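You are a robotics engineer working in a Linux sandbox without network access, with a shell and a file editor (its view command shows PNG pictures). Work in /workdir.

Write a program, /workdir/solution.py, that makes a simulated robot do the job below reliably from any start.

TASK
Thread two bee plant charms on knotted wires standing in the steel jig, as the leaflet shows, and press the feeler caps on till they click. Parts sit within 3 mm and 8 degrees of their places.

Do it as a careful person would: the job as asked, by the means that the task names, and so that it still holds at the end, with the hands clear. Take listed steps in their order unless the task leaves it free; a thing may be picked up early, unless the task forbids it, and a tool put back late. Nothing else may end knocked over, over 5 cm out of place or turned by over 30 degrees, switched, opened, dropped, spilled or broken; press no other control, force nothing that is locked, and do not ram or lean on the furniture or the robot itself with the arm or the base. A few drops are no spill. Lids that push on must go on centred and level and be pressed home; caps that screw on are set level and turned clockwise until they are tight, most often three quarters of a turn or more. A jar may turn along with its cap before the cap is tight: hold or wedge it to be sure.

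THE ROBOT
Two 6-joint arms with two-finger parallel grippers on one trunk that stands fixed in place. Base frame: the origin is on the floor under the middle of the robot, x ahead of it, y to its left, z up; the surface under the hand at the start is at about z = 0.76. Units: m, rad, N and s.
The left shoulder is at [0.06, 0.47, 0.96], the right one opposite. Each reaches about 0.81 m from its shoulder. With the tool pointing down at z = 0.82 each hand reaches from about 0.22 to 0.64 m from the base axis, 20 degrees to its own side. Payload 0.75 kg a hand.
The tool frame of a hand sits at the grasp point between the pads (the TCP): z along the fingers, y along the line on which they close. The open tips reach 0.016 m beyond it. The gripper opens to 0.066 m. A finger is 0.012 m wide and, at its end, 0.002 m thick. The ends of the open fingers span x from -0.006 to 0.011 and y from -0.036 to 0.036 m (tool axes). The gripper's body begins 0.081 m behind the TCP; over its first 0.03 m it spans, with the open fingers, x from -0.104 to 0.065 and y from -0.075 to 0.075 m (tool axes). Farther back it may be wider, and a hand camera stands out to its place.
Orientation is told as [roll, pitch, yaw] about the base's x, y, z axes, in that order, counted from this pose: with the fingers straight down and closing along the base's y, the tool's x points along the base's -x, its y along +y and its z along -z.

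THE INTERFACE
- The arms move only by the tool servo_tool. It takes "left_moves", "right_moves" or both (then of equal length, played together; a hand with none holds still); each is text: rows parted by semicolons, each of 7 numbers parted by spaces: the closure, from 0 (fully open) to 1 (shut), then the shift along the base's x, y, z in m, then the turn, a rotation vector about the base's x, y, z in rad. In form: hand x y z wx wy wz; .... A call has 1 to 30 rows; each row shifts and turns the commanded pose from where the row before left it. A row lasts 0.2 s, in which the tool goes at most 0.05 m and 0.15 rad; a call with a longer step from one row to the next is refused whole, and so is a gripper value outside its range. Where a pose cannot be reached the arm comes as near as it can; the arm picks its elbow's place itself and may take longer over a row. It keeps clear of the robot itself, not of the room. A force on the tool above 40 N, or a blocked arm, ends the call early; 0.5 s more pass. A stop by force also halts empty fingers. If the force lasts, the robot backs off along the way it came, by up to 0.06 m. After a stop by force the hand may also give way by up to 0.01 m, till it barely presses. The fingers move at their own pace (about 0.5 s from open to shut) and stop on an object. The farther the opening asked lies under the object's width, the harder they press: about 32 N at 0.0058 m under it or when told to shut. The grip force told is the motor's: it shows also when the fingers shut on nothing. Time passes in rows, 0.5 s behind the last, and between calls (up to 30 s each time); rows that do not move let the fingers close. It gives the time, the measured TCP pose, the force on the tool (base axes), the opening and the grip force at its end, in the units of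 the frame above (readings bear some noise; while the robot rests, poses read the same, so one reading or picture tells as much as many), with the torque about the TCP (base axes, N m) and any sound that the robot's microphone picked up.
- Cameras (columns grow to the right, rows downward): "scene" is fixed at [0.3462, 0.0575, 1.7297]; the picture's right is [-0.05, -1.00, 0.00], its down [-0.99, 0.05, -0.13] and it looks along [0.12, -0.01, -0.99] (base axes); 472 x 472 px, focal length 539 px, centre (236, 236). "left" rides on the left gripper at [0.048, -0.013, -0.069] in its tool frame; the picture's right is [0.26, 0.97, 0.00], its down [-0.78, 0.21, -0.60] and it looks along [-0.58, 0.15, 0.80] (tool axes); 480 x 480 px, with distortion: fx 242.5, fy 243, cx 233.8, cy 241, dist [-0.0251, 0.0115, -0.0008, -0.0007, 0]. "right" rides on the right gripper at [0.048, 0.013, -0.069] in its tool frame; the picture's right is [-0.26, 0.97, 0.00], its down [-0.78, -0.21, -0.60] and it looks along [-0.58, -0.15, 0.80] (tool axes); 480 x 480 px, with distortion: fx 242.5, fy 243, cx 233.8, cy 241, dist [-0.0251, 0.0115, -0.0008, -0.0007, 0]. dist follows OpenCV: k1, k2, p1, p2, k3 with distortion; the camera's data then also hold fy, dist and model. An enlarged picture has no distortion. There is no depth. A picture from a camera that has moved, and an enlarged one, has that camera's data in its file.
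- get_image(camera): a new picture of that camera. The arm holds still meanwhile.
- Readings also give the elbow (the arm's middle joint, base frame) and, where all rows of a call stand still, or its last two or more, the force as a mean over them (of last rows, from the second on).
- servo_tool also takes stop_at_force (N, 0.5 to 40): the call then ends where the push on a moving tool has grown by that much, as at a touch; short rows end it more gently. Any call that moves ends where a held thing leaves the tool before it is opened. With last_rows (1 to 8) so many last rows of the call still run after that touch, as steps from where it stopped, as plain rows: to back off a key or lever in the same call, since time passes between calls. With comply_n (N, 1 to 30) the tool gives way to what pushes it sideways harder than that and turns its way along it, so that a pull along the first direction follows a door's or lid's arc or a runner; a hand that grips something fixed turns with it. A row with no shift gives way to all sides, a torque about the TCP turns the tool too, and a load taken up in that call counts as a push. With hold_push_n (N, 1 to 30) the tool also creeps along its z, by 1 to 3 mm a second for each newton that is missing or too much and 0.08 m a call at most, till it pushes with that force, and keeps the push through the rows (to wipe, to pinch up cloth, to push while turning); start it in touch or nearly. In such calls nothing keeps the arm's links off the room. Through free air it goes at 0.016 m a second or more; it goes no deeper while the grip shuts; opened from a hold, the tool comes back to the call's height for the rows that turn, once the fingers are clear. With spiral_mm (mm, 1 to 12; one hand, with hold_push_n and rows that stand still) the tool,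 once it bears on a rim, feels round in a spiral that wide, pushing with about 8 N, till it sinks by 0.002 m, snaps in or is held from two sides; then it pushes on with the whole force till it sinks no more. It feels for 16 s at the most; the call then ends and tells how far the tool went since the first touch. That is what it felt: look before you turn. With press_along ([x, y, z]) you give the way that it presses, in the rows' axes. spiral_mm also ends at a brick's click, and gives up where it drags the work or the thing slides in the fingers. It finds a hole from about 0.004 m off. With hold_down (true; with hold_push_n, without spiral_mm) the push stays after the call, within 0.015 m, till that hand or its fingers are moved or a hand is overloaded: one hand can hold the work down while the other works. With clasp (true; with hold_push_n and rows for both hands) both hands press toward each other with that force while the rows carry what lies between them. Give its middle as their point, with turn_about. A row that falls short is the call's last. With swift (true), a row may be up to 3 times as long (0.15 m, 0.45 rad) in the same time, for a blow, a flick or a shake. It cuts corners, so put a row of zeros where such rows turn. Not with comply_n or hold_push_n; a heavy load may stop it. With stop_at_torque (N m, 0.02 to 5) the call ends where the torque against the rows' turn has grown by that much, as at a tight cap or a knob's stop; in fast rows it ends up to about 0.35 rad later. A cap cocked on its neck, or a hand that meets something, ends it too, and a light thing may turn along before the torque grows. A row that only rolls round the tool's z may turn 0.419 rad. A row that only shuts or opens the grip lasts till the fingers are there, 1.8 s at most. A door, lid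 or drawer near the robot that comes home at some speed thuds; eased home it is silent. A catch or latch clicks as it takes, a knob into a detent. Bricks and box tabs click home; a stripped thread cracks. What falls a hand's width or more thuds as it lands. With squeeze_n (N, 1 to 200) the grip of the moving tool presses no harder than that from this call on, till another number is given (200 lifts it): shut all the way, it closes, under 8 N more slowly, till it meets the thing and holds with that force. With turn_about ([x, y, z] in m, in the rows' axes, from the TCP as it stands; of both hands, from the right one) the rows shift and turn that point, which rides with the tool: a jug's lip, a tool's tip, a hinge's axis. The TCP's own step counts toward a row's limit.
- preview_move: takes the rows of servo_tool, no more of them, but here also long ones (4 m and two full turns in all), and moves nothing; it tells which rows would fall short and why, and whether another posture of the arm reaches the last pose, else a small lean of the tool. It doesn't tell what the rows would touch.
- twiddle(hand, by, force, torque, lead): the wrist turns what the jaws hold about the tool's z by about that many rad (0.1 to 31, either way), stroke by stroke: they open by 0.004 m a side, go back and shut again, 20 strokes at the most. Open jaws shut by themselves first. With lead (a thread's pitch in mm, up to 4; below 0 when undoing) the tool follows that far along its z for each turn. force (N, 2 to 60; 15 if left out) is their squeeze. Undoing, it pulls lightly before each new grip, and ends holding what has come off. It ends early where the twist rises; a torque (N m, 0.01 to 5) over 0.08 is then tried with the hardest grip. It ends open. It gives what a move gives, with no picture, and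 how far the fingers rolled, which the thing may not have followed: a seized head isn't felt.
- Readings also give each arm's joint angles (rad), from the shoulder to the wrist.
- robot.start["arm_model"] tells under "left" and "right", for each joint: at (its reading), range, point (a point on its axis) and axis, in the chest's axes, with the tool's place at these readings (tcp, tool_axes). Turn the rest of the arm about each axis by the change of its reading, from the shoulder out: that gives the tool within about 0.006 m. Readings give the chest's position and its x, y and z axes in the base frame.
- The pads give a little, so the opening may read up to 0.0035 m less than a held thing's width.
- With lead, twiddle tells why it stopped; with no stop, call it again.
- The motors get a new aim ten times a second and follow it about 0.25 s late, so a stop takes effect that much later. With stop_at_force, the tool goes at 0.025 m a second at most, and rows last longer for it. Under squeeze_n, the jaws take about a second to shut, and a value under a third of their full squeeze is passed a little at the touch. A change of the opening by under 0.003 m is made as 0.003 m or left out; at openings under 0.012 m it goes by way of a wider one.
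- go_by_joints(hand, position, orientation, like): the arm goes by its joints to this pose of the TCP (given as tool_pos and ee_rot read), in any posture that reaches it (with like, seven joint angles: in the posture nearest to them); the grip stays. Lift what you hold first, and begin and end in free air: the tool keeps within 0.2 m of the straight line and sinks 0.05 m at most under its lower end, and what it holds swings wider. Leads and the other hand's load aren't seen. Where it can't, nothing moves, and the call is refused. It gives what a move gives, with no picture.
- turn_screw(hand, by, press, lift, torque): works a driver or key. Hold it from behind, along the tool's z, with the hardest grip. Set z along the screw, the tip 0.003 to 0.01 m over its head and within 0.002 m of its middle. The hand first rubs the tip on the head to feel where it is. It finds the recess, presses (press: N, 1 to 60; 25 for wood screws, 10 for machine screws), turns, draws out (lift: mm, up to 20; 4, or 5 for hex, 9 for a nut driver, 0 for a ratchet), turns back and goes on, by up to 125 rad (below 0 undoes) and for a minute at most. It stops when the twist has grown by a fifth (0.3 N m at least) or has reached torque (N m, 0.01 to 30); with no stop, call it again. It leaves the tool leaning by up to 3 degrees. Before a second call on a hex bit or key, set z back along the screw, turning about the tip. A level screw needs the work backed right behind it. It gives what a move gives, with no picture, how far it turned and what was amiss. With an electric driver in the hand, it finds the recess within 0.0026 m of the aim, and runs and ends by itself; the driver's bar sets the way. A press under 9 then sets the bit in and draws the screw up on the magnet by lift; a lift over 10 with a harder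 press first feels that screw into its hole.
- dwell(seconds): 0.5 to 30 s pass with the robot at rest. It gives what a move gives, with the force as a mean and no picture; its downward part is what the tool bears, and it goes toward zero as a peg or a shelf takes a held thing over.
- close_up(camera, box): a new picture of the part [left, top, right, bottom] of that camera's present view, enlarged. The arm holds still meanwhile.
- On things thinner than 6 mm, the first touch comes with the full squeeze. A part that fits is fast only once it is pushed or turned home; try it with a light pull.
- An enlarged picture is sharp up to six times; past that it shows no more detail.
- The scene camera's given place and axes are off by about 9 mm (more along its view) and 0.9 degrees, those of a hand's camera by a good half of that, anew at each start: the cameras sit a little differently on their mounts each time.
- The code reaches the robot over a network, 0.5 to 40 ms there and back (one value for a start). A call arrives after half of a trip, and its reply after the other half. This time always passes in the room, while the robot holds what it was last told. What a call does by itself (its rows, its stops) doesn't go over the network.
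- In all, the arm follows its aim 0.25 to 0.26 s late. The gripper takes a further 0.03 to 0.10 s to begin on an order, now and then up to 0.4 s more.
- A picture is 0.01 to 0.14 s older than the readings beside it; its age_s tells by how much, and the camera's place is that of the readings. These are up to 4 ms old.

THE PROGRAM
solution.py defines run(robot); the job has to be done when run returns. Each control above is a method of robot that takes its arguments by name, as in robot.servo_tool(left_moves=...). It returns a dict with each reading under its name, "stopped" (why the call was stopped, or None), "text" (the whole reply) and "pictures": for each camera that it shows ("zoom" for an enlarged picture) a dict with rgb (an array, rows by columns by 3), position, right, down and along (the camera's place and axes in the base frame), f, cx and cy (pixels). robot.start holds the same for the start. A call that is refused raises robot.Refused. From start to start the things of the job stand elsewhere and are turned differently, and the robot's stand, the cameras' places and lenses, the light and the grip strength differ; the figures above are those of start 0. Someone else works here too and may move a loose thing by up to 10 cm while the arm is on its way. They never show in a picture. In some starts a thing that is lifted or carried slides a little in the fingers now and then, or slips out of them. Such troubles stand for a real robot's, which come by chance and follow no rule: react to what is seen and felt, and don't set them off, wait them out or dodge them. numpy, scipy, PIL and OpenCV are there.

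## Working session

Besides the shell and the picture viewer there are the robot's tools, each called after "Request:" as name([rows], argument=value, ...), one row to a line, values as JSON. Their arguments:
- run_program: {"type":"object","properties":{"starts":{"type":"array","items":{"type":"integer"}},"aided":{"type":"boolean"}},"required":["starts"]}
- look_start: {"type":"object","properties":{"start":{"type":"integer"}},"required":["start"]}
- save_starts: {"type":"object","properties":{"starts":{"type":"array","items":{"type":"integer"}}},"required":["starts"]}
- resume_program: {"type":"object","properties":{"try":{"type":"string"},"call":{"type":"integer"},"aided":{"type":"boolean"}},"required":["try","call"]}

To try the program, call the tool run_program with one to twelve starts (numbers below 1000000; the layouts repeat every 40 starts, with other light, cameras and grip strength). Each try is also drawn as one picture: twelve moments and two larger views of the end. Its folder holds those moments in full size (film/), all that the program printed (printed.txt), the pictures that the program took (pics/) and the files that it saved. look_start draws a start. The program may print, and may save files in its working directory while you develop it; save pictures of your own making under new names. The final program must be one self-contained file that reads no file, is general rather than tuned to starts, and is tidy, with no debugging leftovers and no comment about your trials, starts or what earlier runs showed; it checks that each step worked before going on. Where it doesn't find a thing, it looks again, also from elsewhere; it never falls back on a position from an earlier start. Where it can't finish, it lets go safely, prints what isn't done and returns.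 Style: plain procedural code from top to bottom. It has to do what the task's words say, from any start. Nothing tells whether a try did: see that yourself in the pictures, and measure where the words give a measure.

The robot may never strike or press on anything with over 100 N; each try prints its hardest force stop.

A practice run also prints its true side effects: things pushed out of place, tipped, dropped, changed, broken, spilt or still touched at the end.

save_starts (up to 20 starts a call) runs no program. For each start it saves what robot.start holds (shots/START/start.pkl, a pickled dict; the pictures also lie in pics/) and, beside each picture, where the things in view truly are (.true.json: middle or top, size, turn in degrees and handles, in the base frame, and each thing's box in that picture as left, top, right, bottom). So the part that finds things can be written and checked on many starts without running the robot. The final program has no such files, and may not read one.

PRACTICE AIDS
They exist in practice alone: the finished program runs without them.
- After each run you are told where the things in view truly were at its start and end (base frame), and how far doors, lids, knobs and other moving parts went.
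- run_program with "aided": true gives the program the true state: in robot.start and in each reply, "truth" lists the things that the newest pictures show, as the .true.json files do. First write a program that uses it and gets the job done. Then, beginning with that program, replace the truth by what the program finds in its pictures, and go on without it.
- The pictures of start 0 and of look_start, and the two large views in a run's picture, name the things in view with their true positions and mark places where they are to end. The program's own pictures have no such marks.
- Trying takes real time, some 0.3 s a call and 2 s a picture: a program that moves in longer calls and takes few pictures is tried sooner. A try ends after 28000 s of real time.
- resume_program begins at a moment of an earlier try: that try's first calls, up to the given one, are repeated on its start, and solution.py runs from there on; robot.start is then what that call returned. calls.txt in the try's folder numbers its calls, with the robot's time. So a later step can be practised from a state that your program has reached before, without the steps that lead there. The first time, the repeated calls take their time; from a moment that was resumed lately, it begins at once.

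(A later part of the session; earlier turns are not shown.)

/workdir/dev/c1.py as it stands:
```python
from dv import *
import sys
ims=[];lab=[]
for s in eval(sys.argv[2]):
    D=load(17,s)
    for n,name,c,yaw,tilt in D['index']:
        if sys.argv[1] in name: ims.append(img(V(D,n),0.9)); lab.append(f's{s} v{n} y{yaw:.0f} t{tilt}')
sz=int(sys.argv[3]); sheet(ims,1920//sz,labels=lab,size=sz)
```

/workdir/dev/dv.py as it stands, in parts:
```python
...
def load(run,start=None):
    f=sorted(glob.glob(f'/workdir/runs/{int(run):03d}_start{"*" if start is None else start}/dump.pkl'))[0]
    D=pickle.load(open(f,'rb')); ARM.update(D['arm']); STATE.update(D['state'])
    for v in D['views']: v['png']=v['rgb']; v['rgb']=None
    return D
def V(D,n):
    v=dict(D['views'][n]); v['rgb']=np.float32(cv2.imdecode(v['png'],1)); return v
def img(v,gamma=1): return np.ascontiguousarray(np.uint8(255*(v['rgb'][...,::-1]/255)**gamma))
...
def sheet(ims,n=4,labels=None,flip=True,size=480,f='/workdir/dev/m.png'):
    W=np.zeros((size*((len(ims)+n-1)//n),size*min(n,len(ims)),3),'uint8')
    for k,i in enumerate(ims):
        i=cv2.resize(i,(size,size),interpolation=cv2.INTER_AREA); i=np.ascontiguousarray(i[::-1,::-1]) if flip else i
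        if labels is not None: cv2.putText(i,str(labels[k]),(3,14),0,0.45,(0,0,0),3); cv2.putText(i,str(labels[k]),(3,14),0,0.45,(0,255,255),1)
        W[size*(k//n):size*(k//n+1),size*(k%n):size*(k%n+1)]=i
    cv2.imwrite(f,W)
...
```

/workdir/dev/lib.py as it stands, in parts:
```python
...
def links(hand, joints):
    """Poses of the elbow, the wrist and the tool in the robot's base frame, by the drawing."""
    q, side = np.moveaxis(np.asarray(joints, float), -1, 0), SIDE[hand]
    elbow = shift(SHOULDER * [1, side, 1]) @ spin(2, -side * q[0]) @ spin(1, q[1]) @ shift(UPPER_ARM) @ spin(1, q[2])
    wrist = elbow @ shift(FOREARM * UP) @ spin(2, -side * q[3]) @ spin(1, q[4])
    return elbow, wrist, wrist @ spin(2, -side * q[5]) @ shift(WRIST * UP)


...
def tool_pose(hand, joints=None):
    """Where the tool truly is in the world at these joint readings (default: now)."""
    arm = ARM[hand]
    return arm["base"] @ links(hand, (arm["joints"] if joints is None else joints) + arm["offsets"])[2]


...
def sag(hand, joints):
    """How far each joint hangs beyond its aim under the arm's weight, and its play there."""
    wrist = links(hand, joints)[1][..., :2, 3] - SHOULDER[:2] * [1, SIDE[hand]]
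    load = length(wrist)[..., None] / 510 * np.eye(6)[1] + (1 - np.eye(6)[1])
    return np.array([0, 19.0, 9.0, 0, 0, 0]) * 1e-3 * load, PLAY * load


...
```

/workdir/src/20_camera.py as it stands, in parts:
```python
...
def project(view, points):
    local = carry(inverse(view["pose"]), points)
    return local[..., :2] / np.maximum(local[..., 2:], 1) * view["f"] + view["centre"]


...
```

View /workdir/dev/m.png

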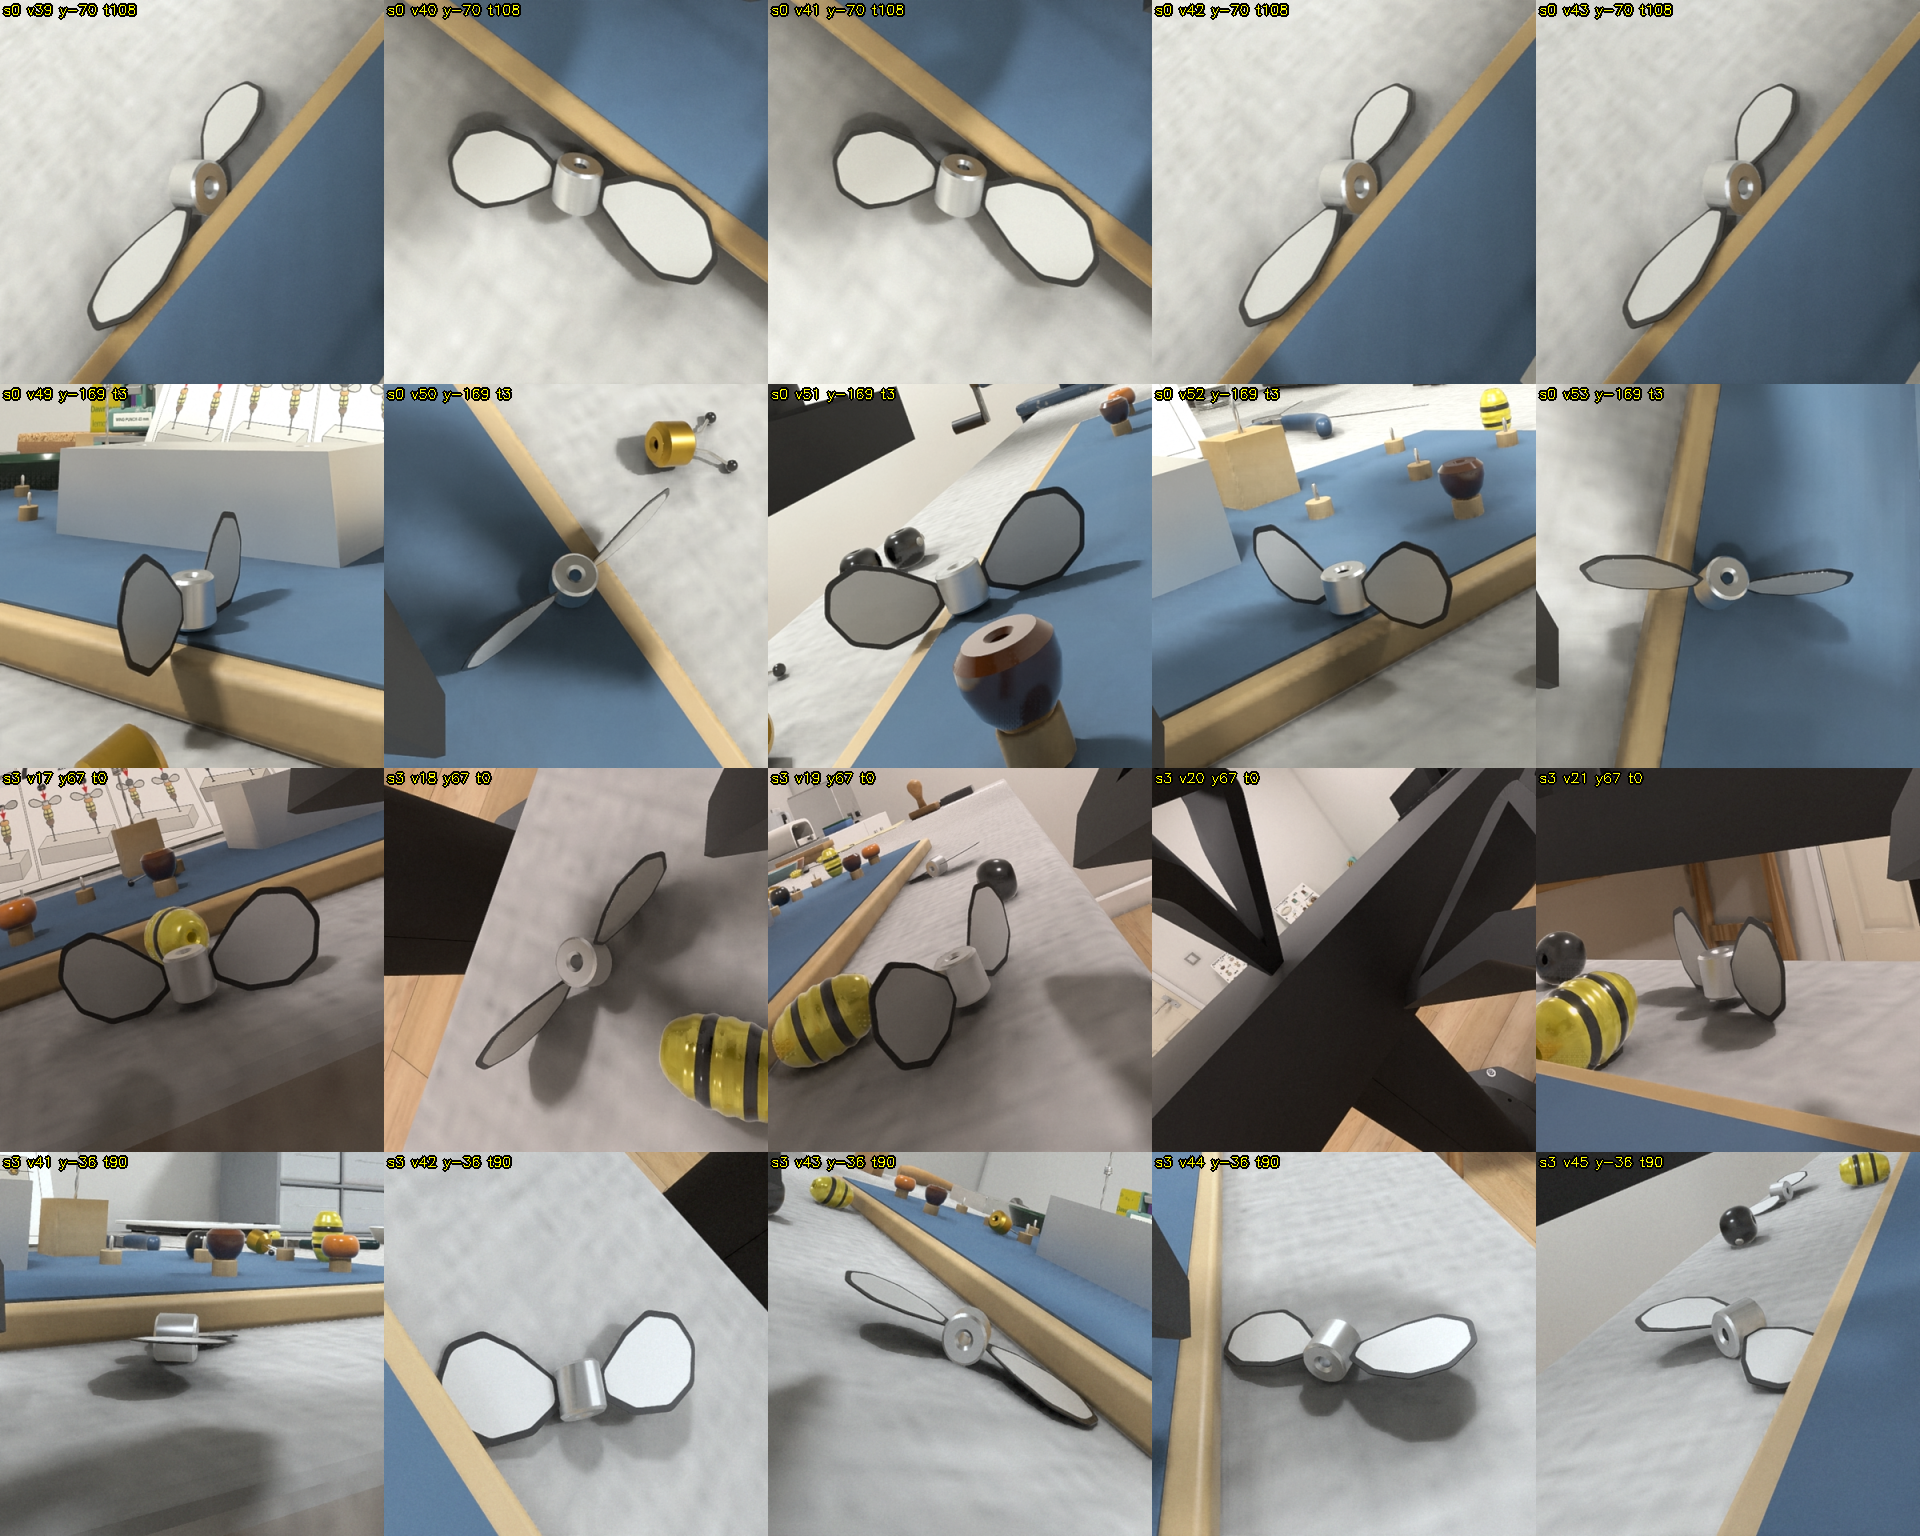

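```bash
cd /workdir/dev && cat > c2.py <<'E'
from dv import *
for s in (0,3,4,7,13):
    D=load(17,s); prev={}
    for h,tw,aim,q,clock,stop,F,op,ff in D['trace']:
        hang,play=sag(h,q); e=np.abs(q-hang-aim).max()
        if e>0.04: print(s,h,clock,'from',prev.get(h),'aim',aim,'got',q,stop,F)
        prev[h]=q
E
python c2.py; grep -n "" ../runs/017_start3/calls.txt | sed -n 45,62p | cut -c1-150
```

```text
45:45 100.2 s close_up
46:46 106.2 s servo_tool
47:47 106.2 s close_up
48:48 111.4 s servo_tool
49:49 112.1 s servo_tool
50:50 112.2 s close_up
51:51 118.7 s servo_tool
52:52 124.2 s servo_tool
53:53 124.3 s close_up
54:54 126.1 s servo_tool
55:55 126.1 s close_up
56:56 132.1 s servo_tool
57:57 132.1 s close_up
58:58 138.9 s servo_tool
59:59 143.0 s servo_tool
60:60 143.0 s close_up
61:61 145.6 s servo_tool
62:62 145.6 s close_up
```

```bash
cd /workdir/dev && cat > c2.py <<'E'
from dv import *
D=load(17,3)
for h,tw,aim,q,clock,stop,F,op,ff in D['trace']:
    if 85<clock<146: print(h,clock,'aim',aim,'got',q,stop,F, tool_pose(h,q)[:3,3])
for n in range(17,25):
    v=V(D,n); print(n,v['clock'],v['f'],v['centre'],v['pose'][:3,3],v['pose'][:3,2],project(v,np.array([-132,119,9.])),v['arms']['left'])
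sheet([img(V(D,n)) for n in range(17,25)],4,labels=list(range(17,25)))
E
python c2.py
```

```text
right 87.6 aim [ 0.37 -0.34  2.01 -0.01  1.44  0.44] got [ 0.36 -0.33  2.01 -0.01  1.44  0.44] None [2.6, 1.5, 1.3] [-190.69 -329.04  269.13]
left 92.1 aim [ 1.36  0.71  1.9  -1.56  1.16  1.93] got [ 1.36  0.71  1.9  -1.55  1.16  1.92] None [-1.5, 0.9, 1.9] [-171.65  127.67   61.23]
left 100.2 aim [0.64 0.66 1.54 0.66 1.1  2.  ] got [0.64 0.67 1.55 0.65 1.11 2.  ] None [-3.4, 2.3, 1.0] [-134.47  155.37   50.37]
left 106.2 aim [0.72 0.53 2.23 2.55 0.8  2.58] got [0.72 0.55 2.24 2.55 0.79 2.57] None [2.8, -0.6, -3.0] [-141.19  143.2    53.2 ]
left 112.1 aim [1.01 0.71 1.53 0.84 1.27 2.65] got [1.   0.71 1.55 0.85 1.27 2.64] None [-1.4, 0.4, 4.4] [-322.31   70.69   62.5 ]
left 124.2 aim [ 0.45  0.91  1.33  1.1   1.44 -2.83] got [ 0.45  0.93  1.34  1.1   1.45 -2.83] None [-0.4, 1.1, 1.2] [-92.29 156.3   51.98]
left 126.1 aim [ 0.41  0.94  1.27  1.14  1.38 -2.47] got [ 0.41  0.96  1.27  1.13  1.38 -2.47] None [-1.0, 0.6, 0.5] [-56.45 156.32  47.4 ]
left 132.1 aim [ 1.15  0.87  1.12 -0.5   1.35 -2.67] got [ 1.15  0.88  1.13 -0.5   1.35 -2.67] None [-2.0, 5.1, 0.4] [-143.78   87.57   47.05]
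left 143.0 aim [ 1.1   0.52  2.22 -2.34  0.81  2.47] got [ 1.1   0.54  2.22 -2.34  0.81  2.47] None [1.1, -3.1, -3.5] [-138.78  149.75   58.21]
left 145.6 aim [ 1.12  0.66  2.08 -2.39  1.05  1.78] got [ 1.12  0.66  2.09 -2.39  1.04  1.78] None [0.0, 1.7, 2.3] [-119.16  112.91   77.67]
17 92.1 719.0 [323.8 606.9] [-254.85  140.53   37.77] [ 0.95 -0.2   0.25] [241.42 243.16] (array([ 1.36,  0.71,  1.9 , -1.55,  1.16,  1.92]), 66.10000000000001)
18 100.2 702.5 [278. 548.] [-79.83 138.55 116.48] [-0.58  0.21 -0.79] [240.97 243.08] (array([0.64, 0.67, 1.55, 0.65, 1.11, 2.  ]), 66.10000000000001)
19 106.2 678.7 [290.2 527.6] [-153.82  228.83   41.12] [ 0.1  -0.99  0.11] [241.18 242.79] (array([0.72, 0.55, 2.24, 2.55, 0.79, 2.57]), 66.10000000000001)
20 112.1 239.2 [232.7 239.8] [-241.5    51.69   89.83] [-0.9   0.25 -0.35] [-33616.31  -2856.08] (array([1.  , 0.71, 1.55, 0.85, 1.27, 2.64]), 66.10000000000001)
21 124.2 850.2 [281.3 556.8] [-34.   219.53  36.44] [-0.71 -0.69  0.16] [241.15 242.86] (array([ 0.45,  0.93,  1.34,  1.1 ,  1.45, -2.83]), 66.10000000000001)
22 126.1 1444.6 [365.6 762.3] [-19.81 234.45  33.59] [-0.47 -0.87  0.16] [-29.83 267.56] (array([ 0.41,  0.96,  1.27,  1.13,  1.38, -2.47]), 66.10000000000001)
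23 132.1 1444.6 [419.5 774.8] [-124.65   41.09  118.55] [-0.19  0.57 -0.8 ] [345.41 588.01] (array([ 1.15,  0.88,  1.13, -0.5 ,  1.35, -2.67]), 66.10000000000001)
24 143.0 1441.6 [337.2 895.3] [-215.98  187.88   43.27] [ 0.86 -0.49  0.16] [ 48.88 161.75] (array([ 1.1 ,  0.54,  2.22, -2.34,  0.81,  2.47]), 66.10000000000001)
```

View /workdir/runs/017_start3/film.png

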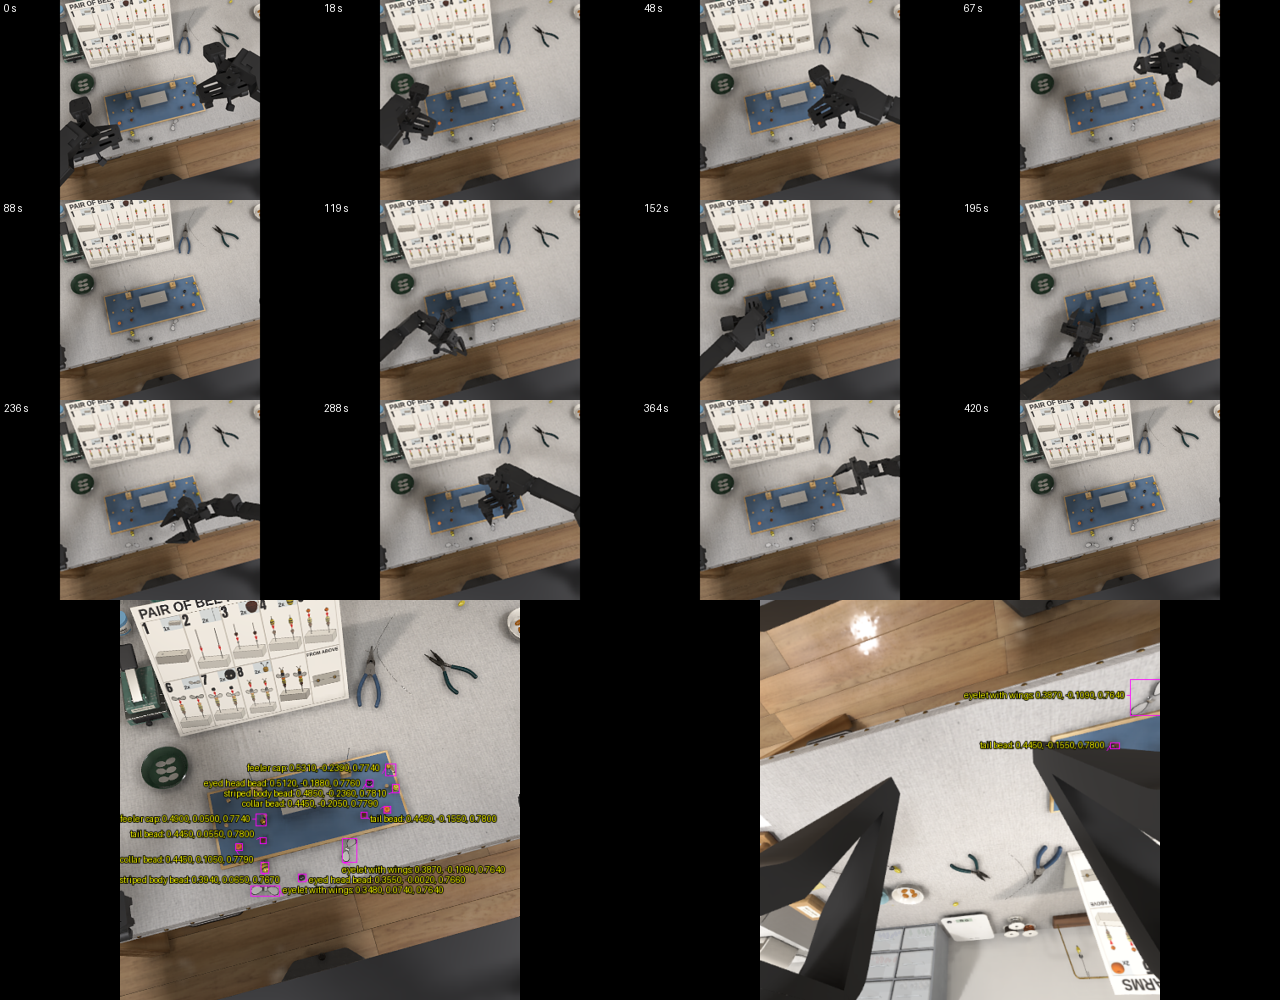

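View /workdir/dev/m.png

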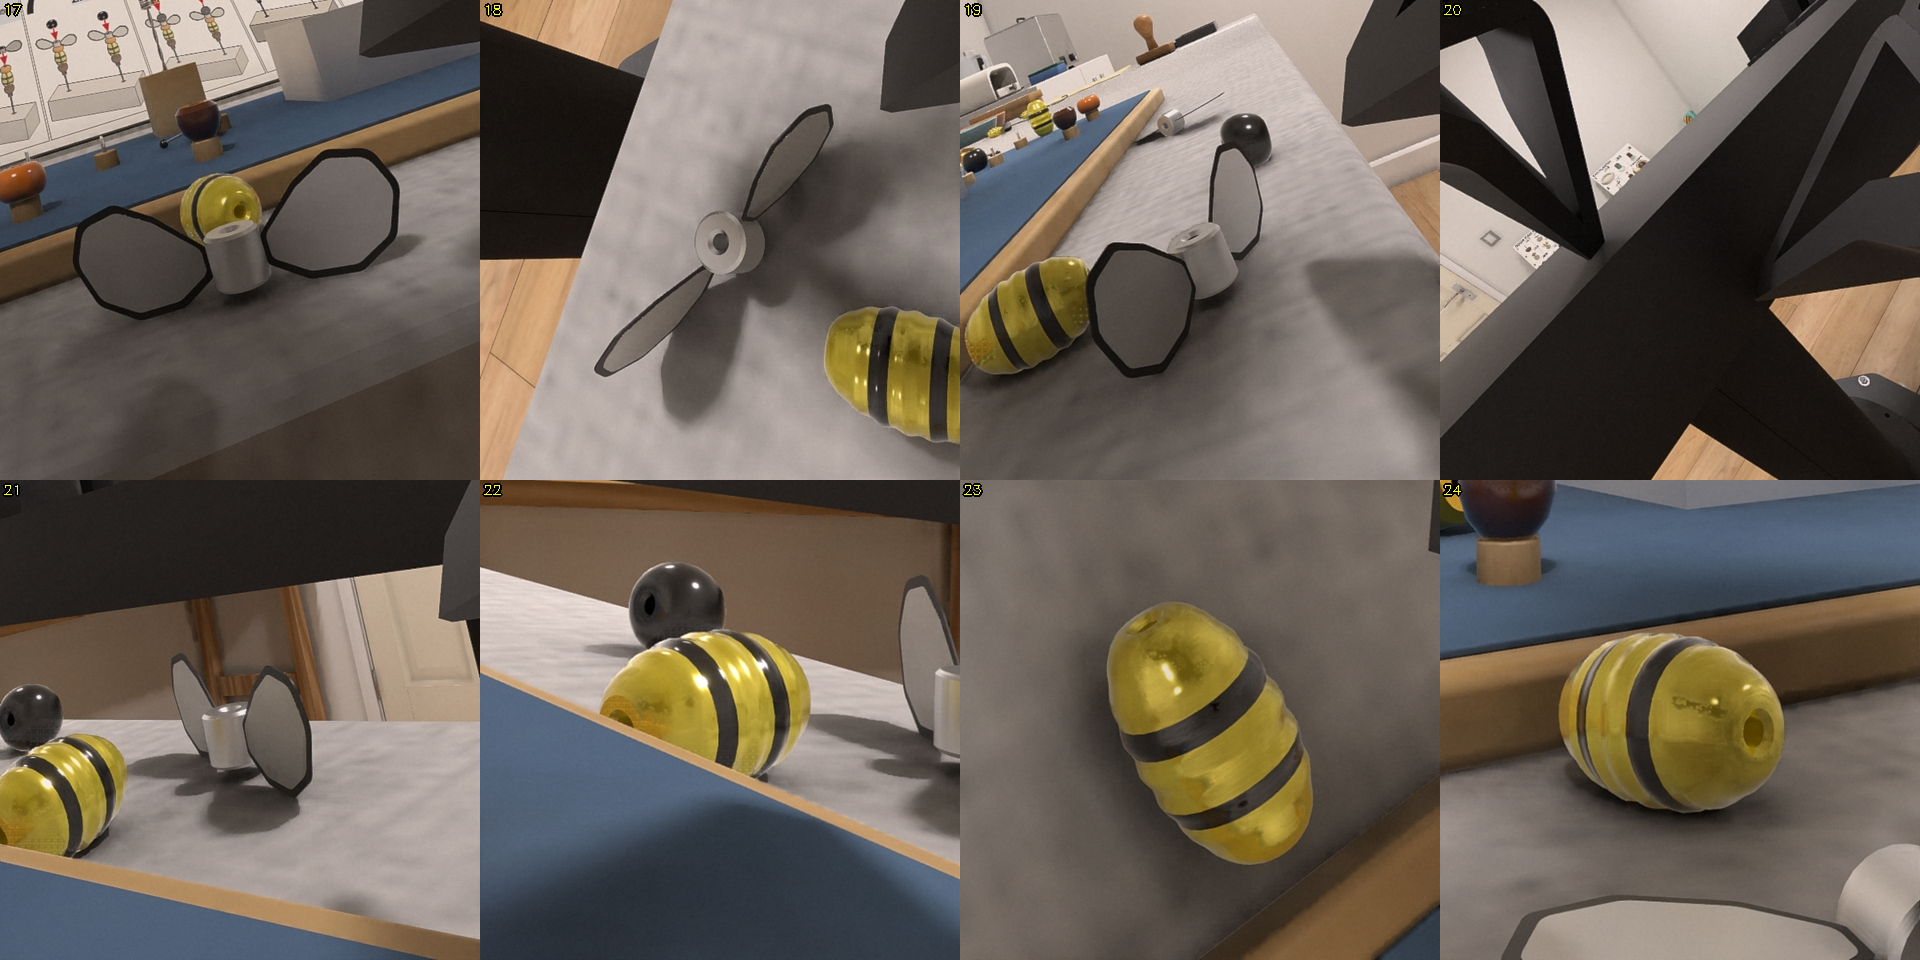

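```bash
cd /workdir/dev && ls ../runs/017_start3 ../runs/017_start3/film; cat > c3.py <<'E'
from dv import *
D=load(17,3)
tr=[t for t in D['trace'] if 100<t[4]<146]
for t in tr: print(t[4], t[1])
q0=tr[1][3]
for q1 in ([1.36,0.71,1.9,-1.56,1.16,1.93],):
    for q in np.linspace(q0,q1,12): print(q, links('left',q)[2][:3,3], links('left',q)[1][:3,3])
E
python c3.py
```

```text
../runs/017_start3:
calls.txt
dump.pkl
film
film.png
log.txt
pics
printed.txt
solution.py

../runs/017_start3/film:
00_0s.png
01_18s.png
02_48s.png
03_67s.png
04_88s.png
05_119s.png
06_152s.png
07_195s.png
08_236s.png
09_288s.png
10_364s.png
11_420s.png
100.2 [-1.38  1.22  2.14 35.81 20.65 -6.29]
106.2 [-0.33  1.52  1.81 -1.14 -9.17  9.18]
112.1 [  0.61  -1.95  -2.72 -42.55 -44.17  -2.91]
124.2 [ -3.64  -2.46  -2.47 232.29  85.76  -5.27]
126.1 [ 0.15  0.21  0.26 38.17  0.36 -2.68]
132.1 [  0.89  -1.29  -1.58 -92.11 -66.8   -5.78]
143.0 [-3.05 -0.95  1.14 10.83 64.8  19.36]
145.6 [  0.51  -0.54  -0.24  18.89 -39.31  13.27]
[0.72 0.55 2.24 2.55 0.79 2.57] [360.89  97.9  814.12] [293.8  263.29 903.93]
[0.78 0.56 2.21 2.18 0.83 2.52] [292.07  69.19 807.18] [286.95 244.68 902.56]
[0.84 0.58 2.18 1.8  0.86 2.46] [223.41  67.01 793.91] [278.66 226.24 901.21]
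[0.9  0.59 2.14 1.43 0.89 2.4 ] [166.52  89.19 776.21] [268.93 208.08 899.88]
[0.96 0.61 2.11 1.06 0.93 2.34] [130.98 128.74 756.98] [257.78 190.32 898.58]
[1.01 0.62 2.08 0.68 0.96 2.28] [122.31 175.11 739.79] [245.22 173.06 897.29]
[1.07 0.64 2.05 0.31 0.99 2.22] [140.73 216.19 728.26] [231.27 156.41 896.03]
[ 1.13  0.65  2.02 -0.07  1.03  2.16] [180.89 240.7  725.56] [215.97 140.47 894.8 ]
[ 1.19  0.67  1.99 -0.44  1.06  2.11] [232.73 240.48 733.74] [199.36 125.35 893.59]
[ 1.24  0.68  1.96 -0.81  1.09  2.05] [283.32 212.24 753.36] [181.49 111.15 892.4 ]
[ 1.3   0.7   1.93 -1.19  1.13  1.99] [319.27 158.3  783.19] [162.41  97.97 891.23]
[ 1.36  0.71  1.9  -1.56  1.16  1.93] [329.4   86.35 820.31] [142.19  85.91 890.09]
```

```bash
cd /workdir/dev && python c1.py cap "[0,3,7]" 320 && cp m.png m1.png && python c1.py head "[0,3,4,7,13]" 320 && cp m.png m2.png && python c1.py wire "[0,3,7]" 320
```

```text
(no output)
```

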